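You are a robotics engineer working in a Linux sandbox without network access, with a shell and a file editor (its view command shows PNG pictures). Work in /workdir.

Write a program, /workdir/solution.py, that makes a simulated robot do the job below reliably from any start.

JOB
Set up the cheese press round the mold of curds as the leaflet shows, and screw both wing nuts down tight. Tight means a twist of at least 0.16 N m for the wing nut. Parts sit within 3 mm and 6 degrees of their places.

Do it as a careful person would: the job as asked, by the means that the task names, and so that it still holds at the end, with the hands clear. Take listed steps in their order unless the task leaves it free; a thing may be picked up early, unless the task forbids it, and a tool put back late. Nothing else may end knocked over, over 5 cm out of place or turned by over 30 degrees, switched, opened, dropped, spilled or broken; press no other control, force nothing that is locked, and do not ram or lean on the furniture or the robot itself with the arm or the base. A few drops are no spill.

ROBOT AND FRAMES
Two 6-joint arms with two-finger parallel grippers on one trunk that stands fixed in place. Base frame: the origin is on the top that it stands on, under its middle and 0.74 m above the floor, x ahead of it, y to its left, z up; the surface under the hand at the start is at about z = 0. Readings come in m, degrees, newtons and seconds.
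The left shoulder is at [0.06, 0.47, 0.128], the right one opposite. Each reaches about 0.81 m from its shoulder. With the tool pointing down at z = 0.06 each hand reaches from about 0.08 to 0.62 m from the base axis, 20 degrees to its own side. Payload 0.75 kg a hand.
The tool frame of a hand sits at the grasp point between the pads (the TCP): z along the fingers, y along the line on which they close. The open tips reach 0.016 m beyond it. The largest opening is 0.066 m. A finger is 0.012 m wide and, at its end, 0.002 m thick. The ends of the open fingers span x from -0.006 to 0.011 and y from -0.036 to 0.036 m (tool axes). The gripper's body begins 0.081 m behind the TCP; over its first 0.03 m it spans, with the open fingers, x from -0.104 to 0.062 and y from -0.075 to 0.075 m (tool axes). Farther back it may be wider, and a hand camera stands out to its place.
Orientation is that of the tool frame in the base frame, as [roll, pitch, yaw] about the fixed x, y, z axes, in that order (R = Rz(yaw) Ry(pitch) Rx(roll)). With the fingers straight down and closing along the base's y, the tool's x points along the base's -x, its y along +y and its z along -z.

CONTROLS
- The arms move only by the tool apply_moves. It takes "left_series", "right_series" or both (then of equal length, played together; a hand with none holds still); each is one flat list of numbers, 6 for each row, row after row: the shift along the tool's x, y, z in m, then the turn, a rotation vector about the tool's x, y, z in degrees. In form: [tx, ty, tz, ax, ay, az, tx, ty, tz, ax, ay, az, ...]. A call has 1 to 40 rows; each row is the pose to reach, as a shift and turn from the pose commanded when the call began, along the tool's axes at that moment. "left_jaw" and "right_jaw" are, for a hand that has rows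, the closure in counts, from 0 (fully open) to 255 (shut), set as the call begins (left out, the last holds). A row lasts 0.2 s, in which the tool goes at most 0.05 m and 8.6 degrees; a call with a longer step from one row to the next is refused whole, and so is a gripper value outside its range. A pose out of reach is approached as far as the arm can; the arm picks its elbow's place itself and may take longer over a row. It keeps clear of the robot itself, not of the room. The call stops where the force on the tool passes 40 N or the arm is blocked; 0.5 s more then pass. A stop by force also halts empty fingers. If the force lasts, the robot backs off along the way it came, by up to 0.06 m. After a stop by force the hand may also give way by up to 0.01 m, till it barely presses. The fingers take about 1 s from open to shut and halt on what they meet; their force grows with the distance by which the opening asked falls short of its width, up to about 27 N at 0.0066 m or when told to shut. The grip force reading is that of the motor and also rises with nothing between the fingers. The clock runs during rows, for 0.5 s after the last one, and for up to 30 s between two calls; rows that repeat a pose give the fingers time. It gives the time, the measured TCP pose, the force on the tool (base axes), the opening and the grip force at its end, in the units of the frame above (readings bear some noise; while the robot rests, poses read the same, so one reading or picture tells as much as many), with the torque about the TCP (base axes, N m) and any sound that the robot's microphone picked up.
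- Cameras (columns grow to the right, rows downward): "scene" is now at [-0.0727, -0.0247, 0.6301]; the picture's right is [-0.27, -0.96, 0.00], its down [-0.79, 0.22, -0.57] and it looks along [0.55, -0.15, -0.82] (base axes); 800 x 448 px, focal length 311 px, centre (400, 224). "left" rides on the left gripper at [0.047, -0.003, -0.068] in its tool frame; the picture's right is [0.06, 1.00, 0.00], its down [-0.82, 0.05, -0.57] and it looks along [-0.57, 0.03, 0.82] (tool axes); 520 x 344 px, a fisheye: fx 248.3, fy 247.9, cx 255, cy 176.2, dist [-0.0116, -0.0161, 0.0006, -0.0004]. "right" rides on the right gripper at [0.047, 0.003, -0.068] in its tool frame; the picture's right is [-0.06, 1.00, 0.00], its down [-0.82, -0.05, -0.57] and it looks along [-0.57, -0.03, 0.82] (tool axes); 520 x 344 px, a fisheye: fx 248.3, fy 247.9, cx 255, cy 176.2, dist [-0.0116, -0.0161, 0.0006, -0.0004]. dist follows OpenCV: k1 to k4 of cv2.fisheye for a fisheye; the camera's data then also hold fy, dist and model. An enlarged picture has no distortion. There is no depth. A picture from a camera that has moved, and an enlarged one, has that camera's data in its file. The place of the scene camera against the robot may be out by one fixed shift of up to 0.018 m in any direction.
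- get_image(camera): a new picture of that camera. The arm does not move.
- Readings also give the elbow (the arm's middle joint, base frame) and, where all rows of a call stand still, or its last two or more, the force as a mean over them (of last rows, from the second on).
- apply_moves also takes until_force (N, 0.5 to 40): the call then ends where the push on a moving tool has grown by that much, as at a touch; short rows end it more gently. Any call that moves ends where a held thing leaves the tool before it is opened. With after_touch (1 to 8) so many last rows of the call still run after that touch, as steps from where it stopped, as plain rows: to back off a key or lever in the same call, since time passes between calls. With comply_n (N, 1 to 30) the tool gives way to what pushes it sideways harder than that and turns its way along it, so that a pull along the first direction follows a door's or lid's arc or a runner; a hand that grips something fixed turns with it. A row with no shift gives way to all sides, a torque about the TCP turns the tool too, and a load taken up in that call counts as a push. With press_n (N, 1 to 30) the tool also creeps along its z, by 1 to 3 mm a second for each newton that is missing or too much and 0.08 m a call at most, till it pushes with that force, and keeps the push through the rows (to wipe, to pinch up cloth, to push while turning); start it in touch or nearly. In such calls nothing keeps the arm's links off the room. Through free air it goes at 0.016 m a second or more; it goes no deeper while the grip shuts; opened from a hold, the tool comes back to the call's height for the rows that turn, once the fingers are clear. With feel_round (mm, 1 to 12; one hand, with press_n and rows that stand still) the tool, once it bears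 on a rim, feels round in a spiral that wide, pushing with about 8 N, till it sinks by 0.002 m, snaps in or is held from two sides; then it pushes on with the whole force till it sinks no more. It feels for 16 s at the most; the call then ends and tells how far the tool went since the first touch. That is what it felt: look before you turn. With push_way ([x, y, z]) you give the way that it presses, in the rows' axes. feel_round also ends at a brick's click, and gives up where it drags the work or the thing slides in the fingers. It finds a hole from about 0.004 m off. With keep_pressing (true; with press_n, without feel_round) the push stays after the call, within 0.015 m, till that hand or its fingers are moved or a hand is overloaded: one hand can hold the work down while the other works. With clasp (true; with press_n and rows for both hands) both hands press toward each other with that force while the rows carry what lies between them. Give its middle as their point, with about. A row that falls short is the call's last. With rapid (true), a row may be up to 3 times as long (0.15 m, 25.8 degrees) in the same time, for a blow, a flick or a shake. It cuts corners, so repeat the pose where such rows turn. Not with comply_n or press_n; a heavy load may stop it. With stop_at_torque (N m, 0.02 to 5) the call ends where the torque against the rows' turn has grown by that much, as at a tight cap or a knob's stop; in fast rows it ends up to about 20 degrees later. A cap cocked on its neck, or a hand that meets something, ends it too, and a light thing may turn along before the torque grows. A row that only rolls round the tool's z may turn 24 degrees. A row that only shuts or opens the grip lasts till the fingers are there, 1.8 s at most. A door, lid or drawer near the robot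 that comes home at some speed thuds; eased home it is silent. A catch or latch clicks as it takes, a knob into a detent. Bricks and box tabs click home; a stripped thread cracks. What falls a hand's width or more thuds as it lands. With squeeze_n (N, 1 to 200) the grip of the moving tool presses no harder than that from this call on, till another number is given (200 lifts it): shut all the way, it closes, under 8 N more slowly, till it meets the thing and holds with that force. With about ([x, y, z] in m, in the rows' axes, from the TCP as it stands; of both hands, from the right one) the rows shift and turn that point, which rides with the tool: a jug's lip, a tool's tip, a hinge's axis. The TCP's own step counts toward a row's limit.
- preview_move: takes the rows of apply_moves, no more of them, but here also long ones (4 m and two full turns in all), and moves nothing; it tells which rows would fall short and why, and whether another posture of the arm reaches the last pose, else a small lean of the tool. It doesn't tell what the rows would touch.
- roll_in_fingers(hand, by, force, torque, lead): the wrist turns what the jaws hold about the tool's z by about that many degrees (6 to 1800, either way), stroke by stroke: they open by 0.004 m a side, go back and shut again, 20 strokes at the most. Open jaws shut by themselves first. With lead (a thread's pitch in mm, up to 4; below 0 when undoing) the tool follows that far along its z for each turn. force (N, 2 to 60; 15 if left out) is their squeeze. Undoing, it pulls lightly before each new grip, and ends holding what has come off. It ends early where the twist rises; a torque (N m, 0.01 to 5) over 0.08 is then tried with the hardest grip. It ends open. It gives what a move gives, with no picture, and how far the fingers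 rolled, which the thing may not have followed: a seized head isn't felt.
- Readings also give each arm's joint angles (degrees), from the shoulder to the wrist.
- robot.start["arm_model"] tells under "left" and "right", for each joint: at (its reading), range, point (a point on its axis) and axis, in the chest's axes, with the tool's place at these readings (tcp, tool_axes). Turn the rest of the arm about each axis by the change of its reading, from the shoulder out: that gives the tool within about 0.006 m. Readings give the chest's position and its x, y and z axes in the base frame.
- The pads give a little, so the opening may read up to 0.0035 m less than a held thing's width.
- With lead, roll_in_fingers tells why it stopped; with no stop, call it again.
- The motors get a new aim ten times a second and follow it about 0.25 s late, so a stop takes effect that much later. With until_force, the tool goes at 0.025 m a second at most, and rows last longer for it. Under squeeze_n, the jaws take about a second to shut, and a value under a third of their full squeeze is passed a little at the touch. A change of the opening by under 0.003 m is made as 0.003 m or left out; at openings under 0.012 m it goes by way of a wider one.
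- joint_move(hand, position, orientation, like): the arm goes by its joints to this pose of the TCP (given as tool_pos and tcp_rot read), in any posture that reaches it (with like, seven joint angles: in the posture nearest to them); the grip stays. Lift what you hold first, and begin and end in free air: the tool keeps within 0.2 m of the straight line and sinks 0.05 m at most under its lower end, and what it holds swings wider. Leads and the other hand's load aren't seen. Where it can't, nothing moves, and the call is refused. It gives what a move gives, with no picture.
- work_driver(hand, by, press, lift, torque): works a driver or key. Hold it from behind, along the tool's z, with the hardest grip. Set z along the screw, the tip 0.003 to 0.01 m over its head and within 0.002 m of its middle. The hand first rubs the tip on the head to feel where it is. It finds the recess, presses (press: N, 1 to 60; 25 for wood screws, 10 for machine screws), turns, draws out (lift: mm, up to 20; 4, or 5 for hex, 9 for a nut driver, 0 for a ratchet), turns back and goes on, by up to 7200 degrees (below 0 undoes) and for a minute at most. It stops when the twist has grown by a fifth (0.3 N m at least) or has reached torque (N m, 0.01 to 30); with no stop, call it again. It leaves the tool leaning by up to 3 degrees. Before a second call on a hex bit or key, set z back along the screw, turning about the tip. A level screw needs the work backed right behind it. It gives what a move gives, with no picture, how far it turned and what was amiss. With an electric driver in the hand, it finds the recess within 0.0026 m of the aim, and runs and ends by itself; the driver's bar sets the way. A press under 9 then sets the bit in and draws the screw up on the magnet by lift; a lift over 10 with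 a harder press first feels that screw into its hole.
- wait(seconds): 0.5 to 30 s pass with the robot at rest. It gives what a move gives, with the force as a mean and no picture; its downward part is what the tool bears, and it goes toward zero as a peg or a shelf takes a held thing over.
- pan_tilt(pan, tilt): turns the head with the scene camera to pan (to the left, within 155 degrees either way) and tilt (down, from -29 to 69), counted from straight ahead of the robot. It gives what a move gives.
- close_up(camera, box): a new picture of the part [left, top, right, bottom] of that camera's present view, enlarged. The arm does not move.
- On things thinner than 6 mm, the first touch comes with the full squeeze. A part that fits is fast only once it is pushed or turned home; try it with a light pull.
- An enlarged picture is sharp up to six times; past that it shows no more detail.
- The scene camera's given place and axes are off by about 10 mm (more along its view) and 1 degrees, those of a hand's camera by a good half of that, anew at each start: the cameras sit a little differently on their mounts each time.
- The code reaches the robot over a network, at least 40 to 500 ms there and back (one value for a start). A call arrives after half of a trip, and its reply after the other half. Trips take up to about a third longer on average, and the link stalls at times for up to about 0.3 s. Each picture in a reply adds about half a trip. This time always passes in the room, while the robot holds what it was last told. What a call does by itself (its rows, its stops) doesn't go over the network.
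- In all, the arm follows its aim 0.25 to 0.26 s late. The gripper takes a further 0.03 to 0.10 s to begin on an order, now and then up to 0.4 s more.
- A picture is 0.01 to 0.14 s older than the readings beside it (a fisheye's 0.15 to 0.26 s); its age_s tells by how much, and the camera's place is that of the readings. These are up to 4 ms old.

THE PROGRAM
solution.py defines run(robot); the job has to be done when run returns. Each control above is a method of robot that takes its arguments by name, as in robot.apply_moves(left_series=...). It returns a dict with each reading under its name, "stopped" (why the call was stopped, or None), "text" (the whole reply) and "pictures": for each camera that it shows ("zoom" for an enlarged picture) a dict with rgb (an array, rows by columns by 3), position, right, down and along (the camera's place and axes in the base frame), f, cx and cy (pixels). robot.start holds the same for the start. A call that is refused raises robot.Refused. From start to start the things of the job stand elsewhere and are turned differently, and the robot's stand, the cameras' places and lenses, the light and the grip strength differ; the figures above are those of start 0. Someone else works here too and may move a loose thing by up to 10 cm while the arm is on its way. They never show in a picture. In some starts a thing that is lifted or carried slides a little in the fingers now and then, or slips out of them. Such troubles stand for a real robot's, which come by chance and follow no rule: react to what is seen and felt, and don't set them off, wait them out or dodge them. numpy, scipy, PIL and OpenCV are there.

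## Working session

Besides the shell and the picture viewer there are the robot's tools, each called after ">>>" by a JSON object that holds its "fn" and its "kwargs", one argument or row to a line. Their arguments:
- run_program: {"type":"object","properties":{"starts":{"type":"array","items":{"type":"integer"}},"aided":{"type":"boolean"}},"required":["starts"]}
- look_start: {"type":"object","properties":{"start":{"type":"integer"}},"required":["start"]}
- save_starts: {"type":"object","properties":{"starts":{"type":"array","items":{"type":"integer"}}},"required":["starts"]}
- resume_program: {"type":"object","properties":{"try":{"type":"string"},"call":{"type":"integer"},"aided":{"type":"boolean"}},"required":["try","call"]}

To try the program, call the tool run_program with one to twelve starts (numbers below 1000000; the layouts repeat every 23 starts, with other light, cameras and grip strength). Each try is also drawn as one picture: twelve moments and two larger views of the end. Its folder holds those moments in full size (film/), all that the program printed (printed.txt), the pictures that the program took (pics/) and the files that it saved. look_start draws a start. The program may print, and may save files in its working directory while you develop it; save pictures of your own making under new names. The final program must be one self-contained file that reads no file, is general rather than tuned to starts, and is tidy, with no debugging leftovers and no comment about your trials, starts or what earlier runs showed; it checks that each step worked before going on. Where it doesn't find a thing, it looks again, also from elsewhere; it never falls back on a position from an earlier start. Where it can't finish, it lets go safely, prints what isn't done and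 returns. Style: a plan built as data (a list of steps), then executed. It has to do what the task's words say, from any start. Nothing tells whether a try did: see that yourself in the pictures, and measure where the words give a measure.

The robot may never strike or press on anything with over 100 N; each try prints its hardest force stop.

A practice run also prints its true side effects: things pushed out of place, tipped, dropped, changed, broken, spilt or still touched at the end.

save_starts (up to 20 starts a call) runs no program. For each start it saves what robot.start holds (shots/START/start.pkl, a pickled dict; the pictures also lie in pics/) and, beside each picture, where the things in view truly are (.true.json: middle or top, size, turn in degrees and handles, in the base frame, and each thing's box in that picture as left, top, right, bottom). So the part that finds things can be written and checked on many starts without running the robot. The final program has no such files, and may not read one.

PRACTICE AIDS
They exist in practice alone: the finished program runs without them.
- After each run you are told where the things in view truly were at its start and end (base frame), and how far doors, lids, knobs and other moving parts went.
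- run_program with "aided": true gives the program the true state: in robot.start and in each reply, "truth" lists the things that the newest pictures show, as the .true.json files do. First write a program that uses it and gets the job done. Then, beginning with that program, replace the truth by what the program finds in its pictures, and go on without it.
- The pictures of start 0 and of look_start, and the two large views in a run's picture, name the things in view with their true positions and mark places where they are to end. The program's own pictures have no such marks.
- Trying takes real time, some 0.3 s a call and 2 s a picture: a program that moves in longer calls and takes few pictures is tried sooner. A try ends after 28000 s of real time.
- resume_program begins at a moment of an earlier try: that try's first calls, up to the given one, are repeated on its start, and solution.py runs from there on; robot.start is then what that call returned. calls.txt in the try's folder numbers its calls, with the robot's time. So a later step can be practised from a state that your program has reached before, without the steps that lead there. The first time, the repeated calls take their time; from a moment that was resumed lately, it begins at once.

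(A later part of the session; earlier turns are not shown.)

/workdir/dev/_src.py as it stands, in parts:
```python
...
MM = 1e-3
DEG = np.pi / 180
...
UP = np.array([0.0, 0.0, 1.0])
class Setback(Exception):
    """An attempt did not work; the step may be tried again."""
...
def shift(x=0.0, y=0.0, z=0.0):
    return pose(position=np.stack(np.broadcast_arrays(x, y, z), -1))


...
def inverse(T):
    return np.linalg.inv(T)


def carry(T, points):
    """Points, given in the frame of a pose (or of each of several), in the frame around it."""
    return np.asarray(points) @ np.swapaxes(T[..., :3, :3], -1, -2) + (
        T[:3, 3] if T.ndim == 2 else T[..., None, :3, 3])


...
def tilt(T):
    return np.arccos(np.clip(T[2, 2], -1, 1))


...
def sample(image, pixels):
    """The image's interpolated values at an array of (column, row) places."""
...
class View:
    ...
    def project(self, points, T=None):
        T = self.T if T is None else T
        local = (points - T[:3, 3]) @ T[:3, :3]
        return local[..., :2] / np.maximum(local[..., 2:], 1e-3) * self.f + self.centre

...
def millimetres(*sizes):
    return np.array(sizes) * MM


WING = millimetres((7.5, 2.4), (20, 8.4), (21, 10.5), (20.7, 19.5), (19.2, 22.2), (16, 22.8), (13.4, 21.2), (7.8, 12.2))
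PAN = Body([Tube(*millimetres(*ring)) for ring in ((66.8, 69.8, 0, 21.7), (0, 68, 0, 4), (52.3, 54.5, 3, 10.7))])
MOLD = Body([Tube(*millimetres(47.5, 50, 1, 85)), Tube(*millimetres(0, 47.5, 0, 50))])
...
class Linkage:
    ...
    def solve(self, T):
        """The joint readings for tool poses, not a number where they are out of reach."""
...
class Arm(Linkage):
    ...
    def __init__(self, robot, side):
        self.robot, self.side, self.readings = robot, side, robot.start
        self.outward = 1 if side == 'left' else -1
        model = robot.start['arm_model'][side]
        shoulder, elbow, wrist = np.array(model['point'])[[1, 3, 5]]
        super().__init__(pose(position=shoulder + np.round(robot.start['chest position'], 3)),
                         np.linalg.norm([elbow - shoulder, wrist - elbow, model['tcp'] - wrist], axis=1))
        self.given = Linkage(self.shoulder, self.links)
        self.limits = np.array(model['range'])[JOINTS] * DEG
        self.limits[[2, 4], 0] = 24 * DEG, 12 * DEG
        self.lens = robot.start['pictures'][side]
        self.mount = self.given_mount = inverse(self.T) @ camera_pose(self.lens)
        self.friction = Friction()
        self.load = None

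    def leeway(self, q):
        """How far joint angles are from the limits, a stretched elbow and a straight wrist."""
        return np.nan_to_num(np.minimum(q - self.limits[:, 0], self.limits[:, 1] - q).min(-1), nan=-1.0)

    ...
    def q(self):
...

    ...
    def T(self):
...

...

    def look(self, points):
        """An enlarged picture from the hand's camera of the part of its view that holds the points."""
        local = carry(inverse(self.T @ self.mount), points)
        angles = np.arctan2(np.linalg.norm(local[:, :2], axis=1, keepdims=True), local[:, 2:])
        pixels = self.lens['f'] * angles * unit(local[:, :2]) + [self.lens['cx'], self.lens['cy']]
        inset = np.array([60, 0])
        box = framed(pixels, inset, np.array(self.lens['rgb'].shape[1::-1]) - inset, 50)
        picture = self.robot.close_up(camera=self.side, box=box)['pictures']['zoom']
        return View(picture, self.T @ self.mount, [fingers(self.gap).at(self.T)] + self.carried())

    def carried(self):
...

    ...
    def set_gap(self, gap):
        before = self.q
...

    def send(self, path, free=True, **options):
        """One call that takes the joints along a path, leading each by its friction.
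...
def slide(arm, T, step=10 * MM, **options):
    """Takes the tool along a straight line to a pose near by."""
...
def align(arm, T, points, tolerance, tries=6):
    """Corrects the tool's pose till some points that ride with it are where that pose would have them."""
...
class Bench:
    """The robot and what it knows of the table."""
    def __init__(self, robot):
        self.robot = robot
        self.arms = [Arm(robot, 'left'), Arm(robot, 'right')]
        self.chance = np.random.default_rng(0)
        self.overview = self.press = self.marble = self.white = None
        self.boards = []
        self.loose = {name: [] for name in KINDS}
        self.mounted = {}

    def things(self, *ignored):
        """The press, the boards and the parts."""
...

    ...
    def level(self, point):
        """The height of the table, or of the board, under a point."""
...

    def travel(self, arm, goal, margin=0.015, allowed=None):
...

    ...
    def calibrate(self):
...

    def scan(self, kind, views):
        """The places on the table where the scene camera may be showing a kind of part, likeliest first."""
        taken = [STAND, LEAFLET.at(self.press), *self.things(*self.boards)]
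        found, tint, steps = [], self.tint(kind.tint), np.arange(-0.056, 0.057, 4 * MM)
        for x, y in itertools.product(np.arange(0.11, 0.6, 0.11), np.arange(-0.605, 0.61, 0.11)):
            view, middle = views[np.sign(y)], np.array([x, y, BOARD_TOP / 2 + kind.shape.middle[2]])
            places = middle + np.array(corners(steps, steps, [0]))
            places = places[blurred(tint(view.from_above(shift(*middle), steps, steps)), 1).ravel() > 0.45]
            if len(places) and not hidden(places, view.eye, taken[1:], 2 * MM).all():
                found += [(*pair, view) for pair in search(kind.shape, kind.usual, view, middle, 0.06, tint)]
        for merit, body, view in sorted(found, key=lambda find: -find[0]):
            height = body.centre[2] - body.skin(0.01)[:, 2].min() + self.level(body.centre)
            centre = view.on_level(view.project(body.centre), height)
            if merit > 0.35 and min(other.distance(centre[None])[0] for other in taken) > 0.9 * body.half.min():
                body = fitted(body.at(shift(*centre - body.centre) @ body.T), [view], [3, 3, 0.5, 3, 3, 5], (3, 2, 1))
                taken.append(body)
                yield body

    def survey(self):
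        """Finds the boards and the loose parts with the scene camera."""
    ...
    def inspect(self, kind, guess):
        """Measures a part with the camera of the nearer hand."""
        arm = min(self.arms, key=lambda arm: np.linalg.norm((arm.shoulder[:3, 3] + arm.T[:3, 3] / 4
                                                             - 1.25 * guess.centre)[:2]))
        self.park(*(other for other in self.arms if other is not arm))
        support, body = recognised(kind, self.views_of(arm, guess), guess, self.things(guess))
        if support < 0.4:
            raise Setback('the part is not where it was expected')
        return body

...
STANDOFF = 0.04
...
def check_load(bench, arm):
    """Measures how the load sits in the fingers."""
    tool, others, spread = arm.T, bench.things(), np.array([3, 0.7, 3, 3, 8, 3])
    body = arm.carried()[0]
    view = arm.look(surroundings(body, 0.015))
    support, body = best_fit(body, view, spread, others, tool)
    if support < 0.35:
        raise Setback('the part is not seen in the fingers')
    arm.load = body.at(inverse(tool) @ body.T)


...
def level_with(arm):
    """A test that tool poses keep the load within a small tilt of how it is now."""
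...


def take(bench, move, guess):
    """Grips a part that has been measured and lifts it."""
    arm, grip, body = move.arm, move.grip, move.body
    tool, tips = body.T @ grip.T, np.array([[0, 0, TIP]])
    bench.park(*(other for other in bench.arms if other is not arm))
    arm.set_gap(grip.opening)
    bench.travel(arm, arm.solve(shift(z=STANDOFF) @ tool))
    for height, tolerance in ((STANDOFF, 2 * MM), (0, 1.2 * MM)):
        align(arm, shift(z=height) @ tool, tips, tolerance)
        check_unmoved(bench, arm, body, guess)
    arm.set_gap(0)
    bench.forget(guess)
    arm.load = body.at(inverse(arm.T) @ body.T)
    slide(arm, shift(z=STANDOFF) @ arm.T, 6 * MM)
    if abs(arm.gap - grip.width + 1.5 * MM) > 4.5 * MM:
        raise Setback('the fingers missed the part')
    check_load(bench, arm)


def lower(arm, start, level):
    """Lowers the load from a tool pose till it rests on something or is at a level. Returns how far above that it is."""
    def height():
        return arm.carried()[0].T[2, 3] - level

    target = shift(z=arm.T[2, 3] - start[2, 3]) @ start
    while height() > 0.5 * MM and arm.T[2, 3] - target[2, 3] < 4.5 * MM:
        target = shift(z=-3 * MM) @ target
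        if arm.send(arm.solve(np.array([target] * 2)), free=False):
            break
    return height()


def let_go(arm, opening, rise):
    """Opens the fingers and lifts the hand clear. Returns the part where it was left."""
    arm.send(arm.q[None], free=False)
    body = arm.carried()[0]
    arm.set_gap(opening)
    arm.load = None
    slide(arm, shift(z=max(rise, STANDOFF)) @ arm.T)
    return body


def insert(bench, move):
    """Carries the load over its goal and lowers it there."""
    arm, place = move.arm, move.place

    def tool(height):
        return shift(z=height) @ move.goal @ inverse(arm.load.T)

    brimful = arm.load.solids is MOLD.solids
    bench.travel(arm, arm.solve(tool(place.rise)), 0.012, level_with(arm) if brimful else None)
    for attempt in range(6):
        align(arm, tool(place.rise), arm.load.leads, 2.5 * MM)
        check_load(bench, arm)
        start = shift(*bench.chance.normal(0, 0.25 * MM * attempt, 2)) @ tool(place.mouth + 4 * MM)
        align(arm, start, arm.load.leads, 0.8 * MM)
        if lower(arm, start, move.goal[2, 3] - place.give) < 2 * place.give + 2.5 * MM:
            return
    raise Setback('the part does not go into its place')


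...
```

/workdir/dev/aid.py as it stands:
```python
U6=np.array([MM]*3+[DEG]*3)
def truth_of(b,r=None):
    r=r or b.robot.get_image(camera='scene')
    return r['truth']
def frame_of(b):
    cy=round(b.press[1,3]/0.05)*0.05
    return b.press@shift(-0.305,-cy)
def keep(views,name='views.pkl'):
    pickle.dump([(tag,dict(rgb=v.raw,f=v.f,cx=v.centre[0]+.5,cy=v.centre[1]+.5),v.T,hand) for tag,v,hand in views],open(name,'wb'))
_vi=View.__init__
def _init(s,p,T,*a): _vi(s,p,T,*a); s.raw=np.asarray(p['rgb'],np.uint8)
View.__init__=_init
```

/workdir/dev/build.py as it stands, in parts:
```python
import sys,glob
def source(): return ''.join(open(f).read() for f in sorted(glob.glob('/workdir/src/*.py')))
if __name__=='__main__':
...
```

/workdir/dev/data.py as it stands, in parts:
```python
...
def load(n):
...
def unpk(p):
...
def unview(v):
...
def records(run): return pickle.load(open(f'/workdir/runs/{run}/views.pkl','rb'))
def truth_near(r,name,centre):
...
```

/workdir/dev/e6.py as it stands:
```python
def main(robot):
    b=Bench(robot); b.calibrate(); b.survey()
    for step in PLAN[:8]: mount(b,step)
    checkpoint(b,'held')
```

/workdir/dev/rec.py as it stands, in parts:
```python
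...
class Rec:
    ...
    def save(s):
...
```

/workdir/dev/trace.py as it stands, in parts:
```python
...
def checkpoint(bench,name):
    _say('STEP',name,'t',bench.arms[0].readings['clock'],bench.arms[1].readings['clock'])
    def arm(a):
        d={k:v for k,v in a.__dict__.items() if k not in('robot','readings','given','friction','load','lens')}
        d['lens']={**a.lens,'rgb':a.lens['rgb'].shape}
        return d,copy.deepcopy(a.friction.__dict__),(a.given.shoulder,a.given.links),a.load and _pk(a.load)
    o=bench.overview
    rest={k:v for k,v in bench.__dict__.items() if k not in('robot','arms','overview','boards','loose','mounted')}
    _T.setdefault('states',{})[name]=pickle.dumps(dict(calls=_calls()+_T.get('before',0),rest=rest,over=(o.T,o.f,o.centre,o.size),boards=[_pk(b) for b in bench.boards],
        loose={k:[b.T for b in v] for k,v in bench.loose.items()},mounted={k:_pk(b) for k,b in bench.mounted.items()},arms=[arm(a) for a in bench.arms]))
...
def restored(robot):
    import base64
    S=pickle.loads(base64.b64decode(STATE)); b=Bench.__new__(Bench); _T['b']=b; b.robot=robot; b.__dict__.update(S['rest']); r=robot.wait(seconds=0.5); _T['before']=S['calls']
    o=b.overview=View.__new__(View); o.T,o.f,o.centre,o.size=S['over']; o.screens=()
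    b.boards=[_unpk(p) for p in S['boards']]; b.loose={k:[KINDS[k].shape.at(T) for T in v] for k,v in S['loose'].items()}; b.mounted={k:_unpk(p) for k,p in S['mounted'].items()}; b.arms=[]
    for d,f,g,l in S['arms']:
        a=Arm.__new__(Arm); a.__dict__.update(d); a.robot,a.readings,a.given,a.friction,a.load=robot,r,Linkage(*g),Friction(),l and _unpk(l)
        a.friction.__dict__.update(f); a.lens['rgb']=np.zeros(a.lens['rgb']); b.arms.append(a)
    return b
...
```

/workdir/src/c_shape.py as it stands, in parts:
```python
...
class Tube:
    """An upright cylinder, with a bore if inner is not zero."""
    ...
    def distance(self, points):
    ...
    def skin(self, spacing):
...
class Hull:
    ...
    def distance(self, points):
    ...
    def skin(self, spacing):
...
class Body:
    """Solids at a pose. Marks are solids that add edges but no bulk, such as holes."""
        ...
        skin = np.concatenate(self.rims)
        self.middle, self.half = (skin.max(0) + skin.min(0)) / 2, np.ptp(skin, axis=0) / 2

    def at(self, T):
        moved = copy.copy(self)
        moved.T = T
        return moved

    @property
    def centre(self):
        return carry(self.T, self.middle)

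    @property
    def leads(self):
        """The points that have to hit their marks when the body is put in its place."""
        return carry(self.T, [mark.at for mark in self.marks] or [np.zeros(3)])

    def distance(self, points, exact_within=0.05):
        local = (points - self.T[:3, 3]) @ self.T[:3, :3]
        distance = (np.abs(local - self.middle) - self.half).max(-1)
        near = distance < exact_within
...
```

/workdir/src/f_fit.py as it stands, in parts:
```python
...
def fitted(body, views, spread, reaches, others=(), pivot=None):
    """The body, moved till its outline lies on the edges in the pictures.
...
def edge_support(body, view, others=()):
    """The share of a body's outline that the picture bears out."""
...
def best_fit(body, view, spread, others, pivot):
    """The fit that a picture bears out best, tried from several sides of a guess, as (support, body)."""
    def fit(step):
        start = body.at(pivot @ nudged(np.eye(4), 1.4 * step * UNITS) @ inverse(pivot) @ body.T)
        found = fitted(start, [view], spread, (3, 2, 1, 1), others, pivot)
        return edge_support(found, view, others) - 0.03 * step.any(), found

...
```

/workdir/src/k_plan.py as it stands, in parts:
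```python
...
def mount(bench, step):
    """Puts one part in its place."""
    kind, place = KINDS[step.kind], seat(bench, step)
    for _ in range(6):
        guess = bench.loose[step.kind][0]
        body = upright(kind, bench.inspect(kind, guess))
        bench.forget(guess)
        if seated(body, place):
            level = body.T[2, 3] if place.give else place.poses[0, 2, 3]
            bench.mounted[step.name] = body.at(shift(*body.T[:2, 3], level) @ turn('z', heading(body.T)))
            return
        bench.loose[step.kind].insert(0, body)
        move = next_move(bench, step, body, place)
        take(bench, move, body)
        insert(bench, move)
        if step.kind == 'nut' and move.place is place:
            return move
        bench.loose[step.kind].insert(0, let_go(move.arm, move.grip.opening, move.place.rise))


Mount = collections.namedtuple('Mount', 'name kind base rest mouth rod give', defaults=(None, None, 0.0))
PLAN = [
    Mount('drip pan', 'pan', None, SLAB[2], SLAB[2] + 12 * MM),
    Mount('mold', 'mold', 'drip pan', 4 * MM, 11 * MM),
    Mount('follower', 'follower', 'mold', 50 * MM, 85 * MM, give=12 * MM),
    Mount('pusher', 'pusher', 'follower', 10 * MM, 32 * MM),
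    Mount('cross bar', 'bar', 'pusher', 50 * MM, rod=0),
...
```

```bash
cd /workdir/runs/017_start4; python3 ../../dev/mont.py /tmp/m.png 3 520 v001* v003* v004* v006* v007* v009*; python3 - <<'E'
import pickle
L=pickle.load(open('log.pkl','rb'))
for i,(n,k,r) in enumerate(L):
    if 78<i<150 and r.get('truth'):
        t=[t for t in r['truth'] if 'pan' in t['name']]
        if t and (n!='apply_moves' or i in(95,119,132,141,149)): print(i,n,t[0]['centre'],t[0]['tilt'],t[0]['foot_top_z'],r.get('left_tool_pos'))
E
```

```text
80 close_up [0.18, 0.315, 0.06] 0 [0.048, 0.071] None
84 close_up [0.305, -0.003, 0.072] 3 [0.057, 0.088] None
95 apply_moves [0.304, -0.003, 0.05] 5 [0.03, 0.07] [0.235, 0.0073, 0.066]
98 close_up [0.304, 0.0, 0.066] 6 [0.046, 0.087] None
108 close_up [0.304, -0.002, 0.069] 6 [0.047, 0.091] None
119 apply_moves [0.303, -0.003, 0.049] 4 [0.031, 0.067] [0.2341, 0.0063, 0.0659]
121 close_up [0.303, 0.0, 0.062] 5 [0.043, 0.081] None
132 apply_moves [0.304, -0.001, 0.046] 2 [0.032, 0.061] [0.235, 0.0071, 0.064]
134 close_up [0.305, 0.0, 0.063] 6 [0.043, 0.083] None
141 apply_moves [0.305, 0.0, 0.047] 3 [0.033, 0.062] [0.236, 0.0079, 0.0668]
143 close_up [0.305, 0.001, 0.064] 5 [0.045, 0.082] None
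149 apply_moves [0.302, -0.002, 0.049] 4 [0.031, 0.067] [0.2336, 0.0066, 0.0692]
```

View /tmp/m.png

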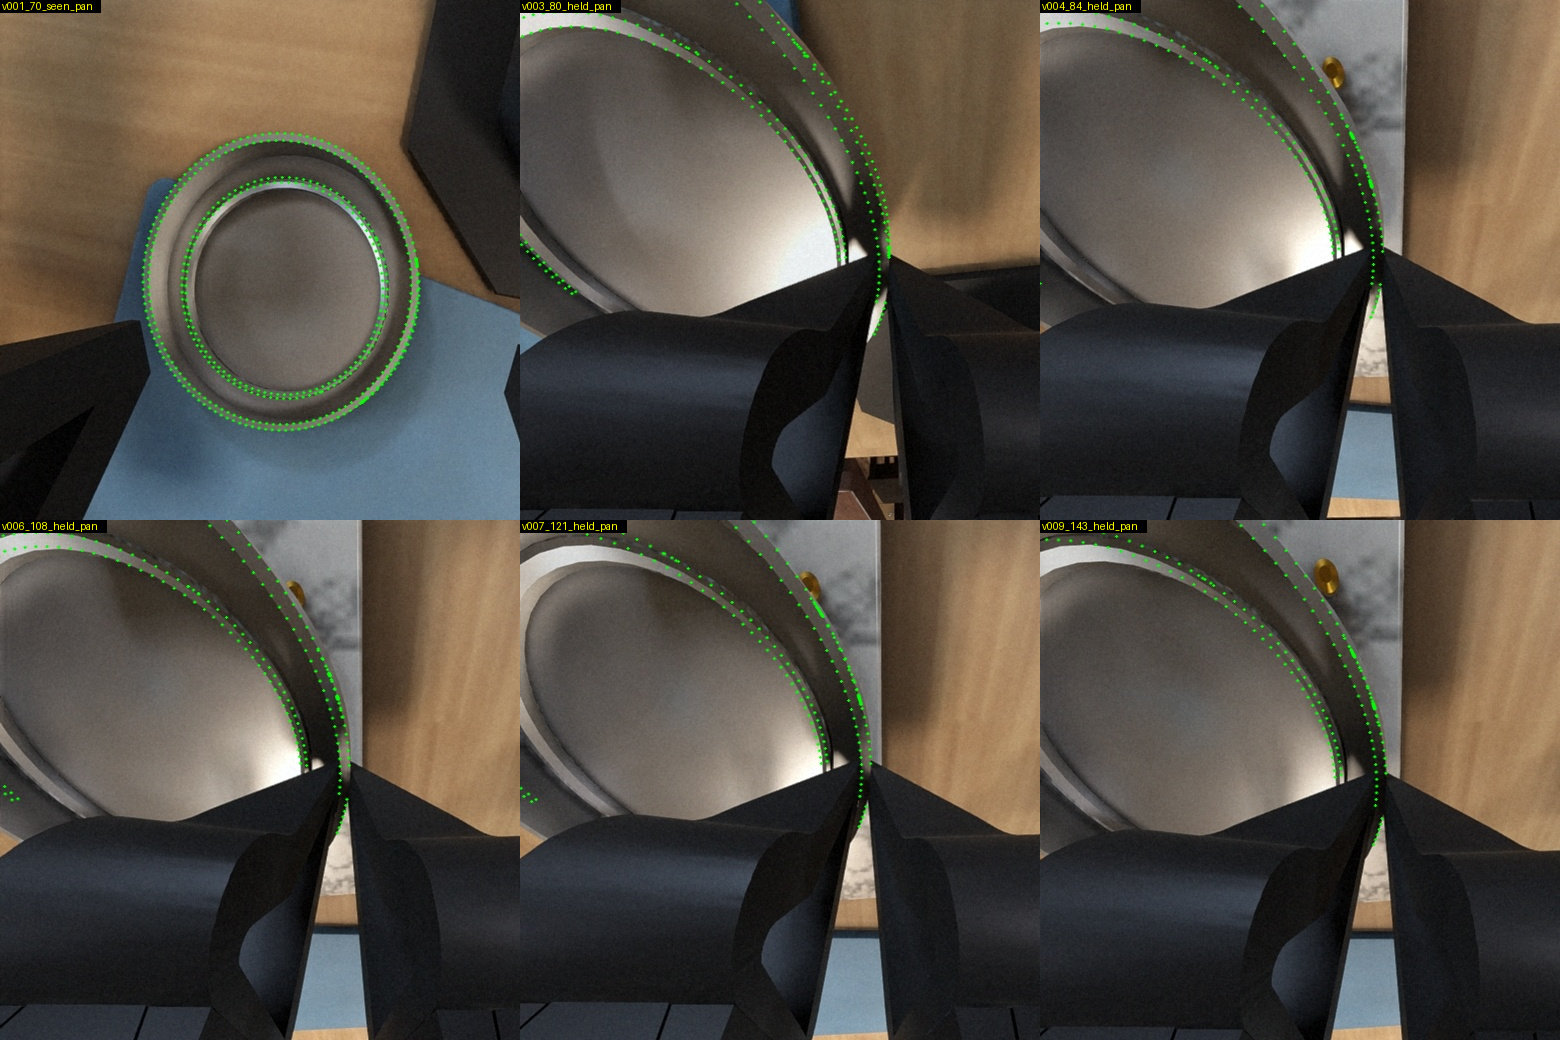

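```bash
cd /workdir; cat > /tmp/t.py <<'E'
import sys; sys.path.insert(0,'/workdir/dev')
from data import *
R=[r for run in('015_start4','017_start4') for r in records(run) if r['body'][0]=='pan']
# radial profile of brightness gradient in inspection views: print edge positions for assumed z
ims=[]
for r in R:
    if r['tag']!='seen': continue
    V=[unview(v) for v in r['views']]
    b=fitted(Body([Tube(*millimetres(66.8,69.8,0,21.7))]).at(r['result']),V,[2,2,2,2,2,2],(2,1,1))
    t=truth_near(r,'pan',b.centre); print((b.centre-carry(r['F'],t['centre']))/MM,tilt(b.T)/DEG)
    for v in V:
        az=np.radians(np.arange(0,360,1.)); rs=np.arange(40,75,.1)*MM
        e=carry(inverse(b.T),v.eye); az=az+np.arctan2(e[1],e[0])
        P=np.stack([rs[:,None]*np.cos(az),rs[:,None]*np.sin(az),0*rs[:,None]*az+10.7*MM],-1)
        im=np.clip(sample(v.rgb,v.project(carry(b.T,P))),0,255).astype(np.uint8); im=cv2.resize(im,None,fx=1.4,fy=1)
        for x in(50.5,52.5,54.5): im[int((x-40)*10),::12]=(0,255,0)
        ims.append(im); print(e/MM)
Image.fromarray(np.vstack([np.hstack(ims[:3]),np.hstack(ims[3:6])])).save('/tmp/m.png')
E
python3 /tmp/t.py
```

```text
[0.4  0.03 0.2 ] 0.3478476803938236
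[  2.54  82.53 263.9 ]
[146.39 -24.96 201.73]
[ 0.21  0.46 -1.41] 2.0282956229343325
[ 14.12  16.06 217.74]
[  69.11 -120.87  176.45]
[1.27 0.42 0.38] 0.42637384994067806
[ 13.29  80.84 262.09]
[143.12 -42.15 201.5 ]
```

View /tmp/m.png

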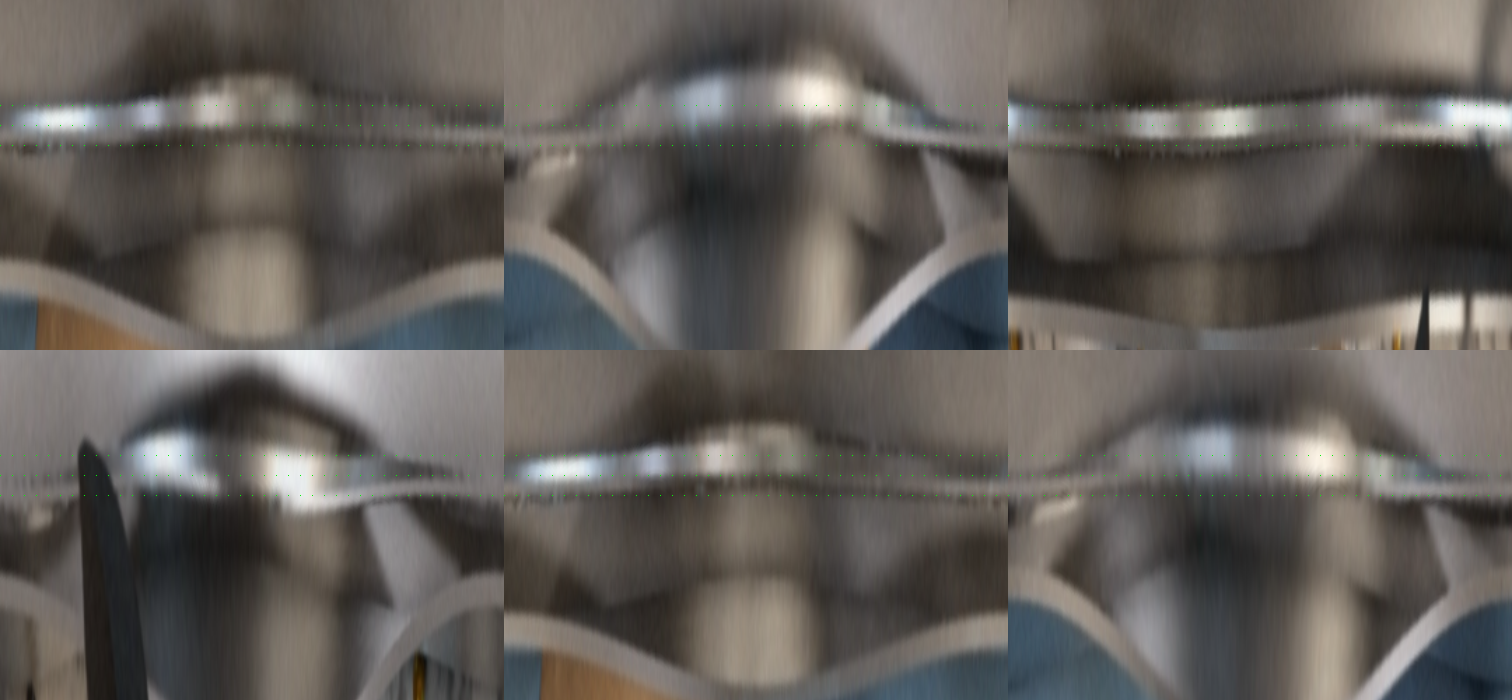

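```bash
cd /workdir; cat > /tmp/t.py <<'E'
import sys; sys.path.insert(0,'/workdir/dev')
from data import *
R=[r for run in('015_start4','017_start4') for r in records(run) if r['body'][0]=='pan' and (r.get('held') or r['tag']=='seen')]
for rings in ([(50.6,53,3,6),(53,54.5,3,10)],[(50.6,53,3,6.5),(53,54.5,3,10)],[(51,53,3,6),(53,54.5,3,10)]):
  P=Body([Tube(*millimetres(*x)) for x in [(66.8,69.8,0,21.7),(0,68,0,3.5)]+rings]); print(rings)
  for r in R:
    b0=P.at(r['body'][1]); O=[unpk(o) for o in r['others']]; V=[unview(v) for v in r['views']]
    for v in V: v.screens=v.screens[:1]
    t=truth_near(r,r['body'][0],b0.centre); t0=time.time()
    if r['tag']=='seen': b=fitted(b0,V,[4,4,4,12,12,12],(3,2,1.5,1,1),O); s=edge_support(b,V[0],O)
    else: s,b=best_fit(b0,V[0],np.array([3,.7,3,3,8,3]),O,r['tool'])
    print(r['tag'],r['call'],round(s,2),(b.centre-carry(r['F'],t['centre']))/MM,round(tilt(b.T)/DEG,1),t['tilt'])
E
python3 /tmp/t.py
```

```text
[(50.6, 53, 3, 6), (53, 54.5, 3, 10)]
seen 70 0.79 [ 0.35 -0.01  0.08] 0.3 0
shown 80 0.72 [0.84 0.08 1.51] 0.7 2
shown 84 0.68 [ 0.48 -0.2   1.4 ] 2.5 3
seen 95 0.61 [ 0.37  0.96 -1.03] 1.8 0
seen 70 0.79 [1.19 0.33 0.28] 0.6 0
held 80 0.5 [ 1.22  2.21 -0.16] 0.6 0
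held 84 0.78 [-0.14 -0.04  0.4 ] 2.5 3
held 98 0.66 [1.25 1.78 6.41] 3.3 6
held 108 0.66 [0.96 1.62 6.69] 2.0 6
held 121 0.67 [ 1.03 -0.38  1.01] 2.8 5
held 134 0.74 [0.17 0.01 0.46] 4.7 6
held 143 0.72 [ 1.28 -0.27 -0.22] 0.7 5
[(50.6, 53, 3, 6.5), (53, 54.5, 3, 10)]
seen 70 0.79 [0.35 0.   0.18] 0.5 0
shown 80 0.7 [0.83 0.1  1.02] 1.0 2
shown 84 0.7 [ 0.53 -0.17  1.17] 2.3 3
seen 95 0.6 [ 0.48  0.99 -0.89] 1.6 0
seen 70 0.8 [1.18 0.29 0.29] 0.7 0
held 80 0.51 [ 1.28  2.22 -0.64] 0.8 0
held 84 0.78 [-0.13 -0.32  0.55] 3.8 3
held 98 0.67 [1.06 1.9  6.67] 3.8 6
held 108 0.68 [0.95 1.63 6.51] 2.3 6
held 121 0.68 [-0.11  0.19 -0.18] 4.7 5
held 134 0.74 [0.15 0.05 0.41] 4.8 6
held 143 0.72 [ 1.21 -0.2  -0.62] 0.9 5
[(51, 53, 3, 6), (53, 54.5, 3, 10)]
seen 70 0.81 [ 0.38 -0.04  0.14] 0.5 0
shown 80 0.67 [0.81 0.25 1.38] 0.8 2
shown 84 0.62 [ 0.84 -0.07  1.76] 1.3 3
seen 95 0.6 [ 0.28  0.76 -1.15] 1.4 0
seen 70 0.82 [1.24 0.3  0.41] 0.5 0
held 80 0.5 [ 1.27  2.1  -0.05] 0.3 0
held 84 0.74 [-0.13 -0.16  0.42] 3.4 3
held 98 0.7 [0.92 0.41 2.16] 3.9 6
held 108 0.68 [0.73 0.1  2.62] 5.2 6
held 121 0.67 [ 1.02 -0.31  1.09] 0.9 5
held 134 0.74 [ 1.22 -0.13  0.78] 0.6 6
held 143 0.72 [ 1.27 -0.17  0.74] 0.3 5
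```

```bash
cd /workdir; cat > dev/ed.py <<'E'
def sub(f,a,b):
    f='/workdir/'+(f if '/' in f else [g for g in __import__('glob').glob('src/*.py',root_dir='/workdir') if g[4:].startswith(f)][0])
    s=open(f).read(); assert s.count(a)==1,(f,s.count(a),a); open(f,'w').write(s.replace(a,b))
def between(f,a,b,new):
    f='/workdir/'+(f if '/' in f else [g for g in __import__('glob').glob('src/*.py',root_dir='/workdir') if g[4:].startswith(f)][0])
    s=open(f).read(); i=s.index(a); j=s.index(b,i+1) if b else len(s); open(f,'w').write(s[:i]+new+s[j:])
E
python3 - <<'E'
import sys; sys.path.insert(0,'/workdir/dev')
from ed import *
sub('c_things',"PAN = Body([Tube(*millimetres(*ring)) for ring in ((66.8, 69.8, 0, 21.7), (0, 68, 0, 4), (52.3, 54.5, 3, 10.7))])",
"PAN = Body([Tube(*millimetres(*ring)) for ring in ((66.8, 69.8, 0, 21.7), (0, 68, 0, 3.5), (50.8, 53, 3, 6.3), (53, 54.5, 3, 10))])")
sub('f_fit',"- 0.03 * step.any()","- 0.06 * step.any()")
sub('i_handle',"""    tool, others, spread = arm.T, bench.things(), np.array([3, 0.7, 3, 3, 8, 3])
    body = arm.carried()[0]
""","""    tool, others, body = arm.T, bench.things(), arm.carried()[0]
    spread = np.array([1.5, 0.4, 2, 0.4, 0.6, 3] if body.solids is PAN.solids else [3, 0.7, 3, 3, 8, 3])
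""")
between('i_handle',"def lower(","def let_go",'''def lower(arm, start, level):
    """Lowers the load from a tool pose till it rests on something or is at a level. Returns how far above that it is."""
    def height():
        return arm.carried()[0].T[2, 3] - level

    def resting():
        lag = arm.T[2, 3] - target[2, 3]
        return lag > 9 * MM or (lag > 4 * MM and arm.force[2] > 8)

    target = shift(z=arm.T[2, 3] - start[2, 3]) @ start
    while height() > 0.5 * MM and not resting():
        target = shift(z=-3 * MM) @ target
        if arm.send(arm.solve(np.array([target] * 2)), free=False):
            break
    return height()


''')
sub('i_handle',"< 2 * place.give + 2.5 * MM:","< 2 * place.give + max(place.mouth / 2, 4 * MM):")
sub('d_arm','''    def look(self, points):''','''    @property
    def force(self):
        return np.array(self.readings[self.side + '_ft_force'])

    def look(self, points):''')
sub('k_plan',"SLAB[2] + 12 * MM","SLAB[2] + 14 * MM")
sub('k_plan',"4 * MM, 11 * MM","4 * MM, 10 * MM")
E
python3 dev/build.py dev/aid.py dev/trace.py dev/e6.py
```

```text
1529 lines
```

>>> {"fn": "run_program", "kwargs": {
  "starts": [4],
  "aided": true
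}}

```text
start 4: the program ran to its end; ended at 361 s after 190 calls; force stops 0; side effects: none; picture: runs/018_start4/film.png
truly, at the start (base frame, m): drip pan middle [0.183, 0.321, 0.021], turned 6.0 degrees; cheese mold middle [0.473, 0.351, 0.053], turned 65.0 degrees; follower disc middle [0.358, -0.229, 0.026], turned 158.0 degrees; pusher block middle [0.396, -0.43, 0.035], turned 18.0 degrees; cross bar middle [0.455, -0.305, 0.02], turned -90.0 degrees; thrust collar middle [0.251, -0.257, 0.017], turned 81.0 degrees; thrust collar middle [0.17, -0.269, 0.007], turned 28.0 degrees; wing nut middle [0.223, -0.354, 0.019], turned -161.0 degrees; wing nut middle [0.249, -0.44, 0.019], turned -141.0 degrees; cheese press base middle [0.305, 0.0, 0.095], turned -90.0 degrees; blue peg board middle [0.355, -0.305, 0.009], turned -90.0 degrees; cheese press leaflet middle [0.645, 0.0, 0.133], turned -90.0 degrees; blue cutting board middle [0.32, 0.346, 0.005], turned -100.0 degrees
truly, at the end (base frame, m): drip pan middle [0.305, -0.001, 0.044], turned 3.0 degrees; cheese mold middle [0.305, 0.001, 0.08], turned 25.0 degrees; follower disc middle [0.306, 0.0, 0.105], turned -174.0 degrees; pusher block middle [0.375, -0.377, 0.035], turned 18.0 degrees; cross bar middle [0.455, -0.305, 0.02], turned -90.0 degrees; thrust collar middle [0.251, -0.257, 0.017], turned 81.0 degrees; thrust collar middle [0.17, -0.269, 0.007], turned 28.0 degrees; wing nut middle [0.223, -0.354, 0.019], turned -161.0 degrees; wing nut middle [0.249, -0.44, 0.019], turned -141.0 degrees; blue peg board middle [0.355, -0.305, 0.009], turned -90.0 degrees; blue cutting board middle [0.32, 0.346, 0.005], turned -100.0 degrees; cheese press base middle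 [0.305, 0.0, 0.095], turned -90.0 degrees
  ] 0 0.1 s
[115]   held mold 0.74 [ 0.1  0.2  0.9  0.5  0.5 -4.1] gap 3.6 err [ 0.17 -0.08 -0.11]
[118]   held mold 0.76 [-0.1 -0.1 -0.   0.1 -0.  -0. ] gap 3.6 err [ 0.   -0.31  0.35]
[124]   align 6 calls [ 1.4 -0.6  3.5 -0.3 -0.3  0. ]
[128]   lowered [304.4  -1.1  50.8] -> [302.    1.4  36.8] left -0.2 [-0.2, -1.5, 1.3] err [-0.17 -0.02 -0.7 ]
[135]  seen mold 0.78 [302.33   1.23  79.45] tilt 0.2 roll 0 err [ 0.17  0.04 -0.55]
[135] STEP follower t 270.5 147.1
[140]  seen follower 0.88 [ 354.56 -228.28   26.83] tilt 0.3 roll 0 err [ 0.1  -0.31  0.83]
[140]  move right cost 0.29 width 25 open 39 gripcost 0.0 lean 0 0 to [302.24   1.31  87.  ] 0 0.1 s
[149]   held follower 0.88 [ 0.5 -0.2  1.   0.6 -1.   0. ] gap 24.8 err [-0.53 -0.48 -0.05]
[154]   held follower 0.91 [-0.1 -0.1 -0.  -0.3  0.1 -0. ] gap 24.8 err [-1.31 -0.77 -0.31]
[158]   align 4 calls [-0.7 -0.2  0.  -0.1  0.   0.2]
[173]   lowered [301.5   1.1 126. ] -> [302.5   2.9  87.6] left 12.6 [0.8, 1.3, 16.3] err [-0.73 -0.41 -0.9 ]
[180]  seen follower 0.85 [302.28   1.13 104.93] tilt 1.1 roll 1 err [-0.88 -0.06 -0.07]
[180] STEP pusher t 278.6 341.0
[185]  seen pusher 0.87 [ 392.47 -429.52   34.  ] tilt 0.3 roll -0 err [ 0.64 -0.43 -1.  ]
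[185]  move right cost 0.40 width 42 open 58 gripcost 0.0 lean 0 0 to [302.56   1.27  98.43] 0 0.1 s
[190] SETBACK the part has been moved
[190]    err [ 21.43 -53.34  -1.  ]
Traceback (most recent call last):
  File "solution.py", line 1411, in run
    main(rec)
    ~~~~^^^^^
  File "solution.py", line 1528, in main
    for step in PLAN[:8]: mount(b,step)
                          ~~~~~^^^^^^^^
  File "solution.py", line 1457, in <lambda>
    new=lambda *a,**k:f(old,*a,**k)
                      ~^^^^^^^^^^^^
  File "solution.py", line 1521, in _
    checkpoint(bench,step.name); return old(bench,step,*a,**k)
                                        ~~~^^^^^^^^^^^^^^^^^^^
  File "solution.py", line 1366, in mount
    take(bench, move, body)
    ~~~~^^^^^^^^^^^^^^^^^^^
  File "solution.py", line 1229, in take
    check_unmoved(bench, arm, body, guess)
    ~~~~~~~~~~~~~^^^^^^^^^^^^^^^^^^^^^^^^^
  File "solution.py", line 1457, in <lambda>
    new=lambda *a,**k:f(old,*a,**k)
                      ~^^^^^^^^^^^^
  File "solution.py", line 1482, in _
    try: old(bench,arm,body,guess)
         ~~~^^^^^^^^^^^^^^^^^^^^^^
  File "solution.py", line 1211, in check_unmoved
    raise Setback('the part has been moved')
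<run_path>.Setback: the part has been moved

cpu 38
```

```bash
cd /workdir; python3 - <<'E'
import sys; sys.path.insert(0,'/workdir/dev')
from ed import *
sub('h_bench',"        self.mounted = {}\n","        self.mounted, self.mistaken = {}, []\n")
sub('h_bench',"for merit, body, view in sorted(found, key=lambda find: -find[0]):","for merit, body, view in sorted(found, key=lambda find: self.doubt(find[1]) - find[0]):")
sub('h_bench','''    def scan(self, kind, views):''','''    def doubt(self, body):
        """How much less likely a find is because a closer look has already failed there."""
        return 0.2 * sum(other.solids is body.solids and np.linalg.norm(other.centre - body.centre) < 0.02
                         for other in self.mistaken)

    def scan(self, kind, views):''')
sub('h_bench','''        if support < 0.4:
''','''        if support < 0.4:
            self.mistaken.append(guess)
''')
sub('i_handle','''    slide(arm, shift(z=STANDOFF) @ arm.T, 6 * MM)
    if abs''','''    arm.move = move
    lift(bench, arm)
    if abs''')
sub('i_handle','''def take(bench, move, guess):''','''def lift(bench, arm):
    """Raises the load straight up till it is free of whatever guides it."""
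    load, around = arm.carried()[0], np.concatenate([thing.skin(0.01) for thing in bench.things()])
    free = (rise for rise in np.arange(STANDOFF, 0.16, 0.01) if load.distance(around - rise * UP).min() > 7 * MM)
    slide(arm, shift(z=next(free, STANDOFF)) @ arm.T, 6 * MM)


def take(bench, move, guess):''')
sub('d_arm',"        self.load = None\n","        self.load = self.move = None\n")
between('i_handle',"def let_go","def insert",'''def let_go(arm, rise):
    """Opens the fingers and lifts the hand clear. Returns the part where it was left."""
    arm.send(arm.q[None], free=False)
    body = arm.carried()[0]
    arm.set_gap(arm.move.grip.opening)
    arm.load = None
    slide(arm, shift(z=max(rise, STANDOFF)) @ arm.T)
    return body


''')
sub('k_plan',"let_go(move.arm, move.grip.opening, move.place.rise)","let_go(move.arm, move.place.rise)")
sub('k_plan',"""        guess = bench.loose[step.kind][0]
""","""        if not bench.loose[step.kind]:
            raise Setback('the part is not seen')
        guess = bench.loose[step.kind][0]
""")
sub('k_plan',"Mount = collections","""def put_back(bench, arm):
    \"\"\"Sets the load down where it was taken from.\"\"\"
    def tool(height):
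        return shift(z=height) @ arm.move.body.T @ inverse(arm.load.T)

    lift(bench, arm)
    bench.travel(arm, arm.solve(tool(STANDOFF)), 0.012, level_with(arm) if arm.load.solids is MOLD.solids else None)
    align(arm, tool(STANDOFF), arm.load.leads, 2 * MM)
    lower(arm, tool(STANDOFF), arm.move.body.T[2, 3] - 5 * MM)
    let_go(arm, STANDOFF)


def clear_hands(bench):
    \"\"\"Sets down what the hands hold and raises them well above everything.\"\"\"
    for arm in bench.arms:
        if arm.load and arm.gap > 1 * MM:
            put_back(bench, arm)
        arm.load = None
        raised = (shift(z=rise) @ arm.T for rise in np.arange(0.2 - arm.T[2, 3], 0.01, -0.02))
        T = next((T for T in raised if arm.leeway(arm.solve(T)) > 2 * DEG), None)
        if T is not None:
            slide(arm, T)


Mount = collections""")
sub('k_plan',"'mold', 50 * MM, 85 * MM, give=12 * MM","'mold', 52 * MM, 85 * MM, give=10 * MM")
sub('dev/trace.py',"'friction','load','lens')}","'friction','load','lens','move')}")
sub('dev/trace.py',"        a.friction.__dict__.update(f);","        a.move=None; a.friction.__dict__.update(f);")
sub('dev/trace.py',"rest={k:v for k,v in bench.__dict__.items() if k not in('robot',","rest={k:v for k,v in bench.__dict__.items() if k not in('mistaken','robot',")
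sub('dev/trace.py',"b.robot=robot; b.__dict__","b.robot=robot; b.mistaken=[]; b.__dict__")
E
cat > dev/e6.py <<'E'
def main(robot):
    if 'STATE' in G: b=restored(robot)
    else: b=Bench(robot); b.calibrate(); b.survey()
    for step in PLAN[:8]:
        if step.name in b.mounted: continue
        for i in range(3):
            try: mount(b,step); break
            except Setback: clear_hands(b); b.survey()
        else: return
    checkpoint(b,'held')
E
python3 dev/build.py "018_start4:pusher" dev/aid.py dev/trace.py dev/e6.py; sed -n 178,182p runs/018_start4/calls.txt
```

```text
resume at call 180
1578 lines
178 338.2 s close_up
179 341.0 s apply_moves
180 341.3 s close_up
181 344.5 s apply_moves
182 348.7 s apply_moves
```

>>> {"fn": "resume_program", "kwargs": {
  "try": "018_start4",
  "call": 180,
  "aided": true
}}

```text
start 4: the program ran to its end; ended at 741 s after 197 calls; force stops 0; side effects: none; picture: runs/019_start4/film.png
truly, at the start (base frame, m): drip pan middle [0.183, 0.321, 0.021], turned 6.0 degrees; cheese mold middle [0.473, 0.351, 0.053], turned 65.0 degrees; follower disc middle [0.358, -0.229, 0.026], turned 158.0 degrees; pusher block middle [0.396, -0.43, 0.035], turned 18.0 degrees; cross bar middle [0.455, -0.305, 0.02], turned -90.0 degrees; thrust collar middle [0.251, -0.257, 0.017], turned 81.0 degrees; thrust collar middle [0.17, -0.269, 0.007], turned 28.0 degrees; wing nut middle [0.223, -0.354, 0.019], turned -161.0 degrees; wing nut middle [0.249, -0.44, 0.019], turned -141.0 degrees; cheese press base middle [0.305, 0.0, 0.095], turned -90.0 degrees; blue peg board middle [0.355, -0.305, 0.009], turned -90.0 degrees; cheese press leaflet middle [0.645, 0.0, 0.133], turned -90.0 degrees;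 blue cutting board middle [0.32, 0.346, 0.005], turned -100.0 degrees
truly, at the end (base frame, m): drip pan middle [0.305, 0.0, 0.044], turned 3.0 degrees; cheese mold middle [0.305, 0.001, 0.079], turned 25.0 degrees; follower disc middle [0.306, 0.001, 0.105], turned -174.0 degrees; pusher block middle [0.307, 0.001, 0.124], turned 71.0 degrees; cross bar middle [0.305, 0.0, 0.159], turned -90.0 degrees; thrust collar middle [0.306, -0.1, 0.176], turned 93.0 degrees; thrust collar middle [0.305, 0.101, 0.176], turned -50.0 degrees; wing nut middle [0.223, -0.354, 0.019], turned -161.0 degrees; wing nut middle [0.249, -0.44, 0.019], turned -141.0 degrees; blue cutting board middle [0.32, 0.346, 0.005], turned -100.0 degrees; blue peg board middle [0.355, -0.305, 0.009], turned -90.0 degrees
nut': [[243, -438, 19], [218, -352, 19]]}
[181] STEP right wing nut t 648.2 679.6
[185]  seen nut 0.76 [ 244.41 -439.06   18.07] tilt 93.2 roll 18 err [-0.39 -0.43 -0.93]
[185]  no move 0.0
[185]  no move 0.3
[185]  move right cost 3.25 width 13 open 23 gripcost 0.2 lean 28 10 to [140.   11.5   9. ] 90 0.5 s
[185]  no move 0.4
[185]  move right cost 0.87 width 13 open 23 gripcost 0.2 lean 8 10 to [131.87   8.13   9.  ] 90 0.1 s
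[185]  no move 0.5
[185]  move right cost 1.46 width 13 open 23 gripcost 0.2 lean 8 10 to [128.5   0.    9. ] 90 0.3 s
[185]  no move 0.7
[185]  move right cost 1.10 width 13 open 23 gripcost 0.2 lean 18 0 to [131.87  -8.13   9.  ] 90 0.2 s
[185]  no move 0.5
[185]  move right cost 2.24 width 13 open 23 gripcost 0.2 lean 8 10 to [140.  -11.5   9. ] 90 0.4 s
[185]  no move 0.5
[185]  move right cost 0.97 width 13 open 23 gripcost 0.2 lean 18 0 to [148.13  -8.13   9.  ] 90 0.1 s
[185]  no move 0.5
[185]  move right cost 0.81 width 13 open 23 gripcost 0.2 lean 8 10 to [151.5  -0.    9. ] 90 0.1 s
[185]  no move 0.6
[185]  move right cost 0.77 width 13 open 23 gripcost 0.2 lean 8 10 to [148.13   8.13   9.  ] 90 0.1 s
[185]  no move 0.5
[185] SETBACK no grip is free
[189] survey 2 s {'nut': [[243, -438, 19], [218, -352, 19]]}
[189] STEP right wing nut t 648.2 710.1
[193]  seen nut 0.75 [ 244.46 -438.69   18.68] tilt 89.1 roll 20 err [-0.35 -0.05 -0.32]
[193]  no move 0.0
[193]  no move 0.3
[193]  move right cost 2.92 width 13 open 23 gripcost 0.2 lean 30 10 to [140.   11.5   9. ] 90 0.5 s
[193]  no move 0.4
[193]  move right cost 0.83 width 13 open 23 gripcost 0.2 lean 10 10 to [131.87   8.13   9.  ] 90 0.1 s
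[193]  no move 0.5
[193]  move right cost 1.41 width 13 open 23 gripcost 0.2 lean 10 10 to [128.5   0.    9. ] 90 0.3 s
[193]  no move 0.7
[193]  move right cost 1.00 width 13 open 23 gripcost 0.2 lean 20 0 to [131.87  -8.13   9.  ] 90 0.2 s
[193]  no move 0.5
[193]  move right cost 2.17 width 13 open 23 gripcost 0.2 lean 10 10 to [140.  -11.5   9. ] 90 0.4 s
[193]  no move 0.5
[193]  move right cost 0.87 width 13 open 23 gripcost 0.2 lean 20 0 to [148.13  -8.13   9.  ] 90 0.1 s
[193]  no move 0.6
[193]  move right cost 0.74 width 13 open 23 gripcost 0.2 lean 10 10 to [151.5  -0.    9. ] 90 0.1 s
[193]  no move 0.7
[193]  move right cost 0.73 width 13 open 23 gripcost 0.2 lean 10 10 to [148.13   8.13   9.  ] 90 0.1 s
[193]  no move 0.5
[193] SETBACK no grip is free
[197] survey 2 s {'nut': [[243, -438, 19], [219, -351, 19]]}
cpu 85
```

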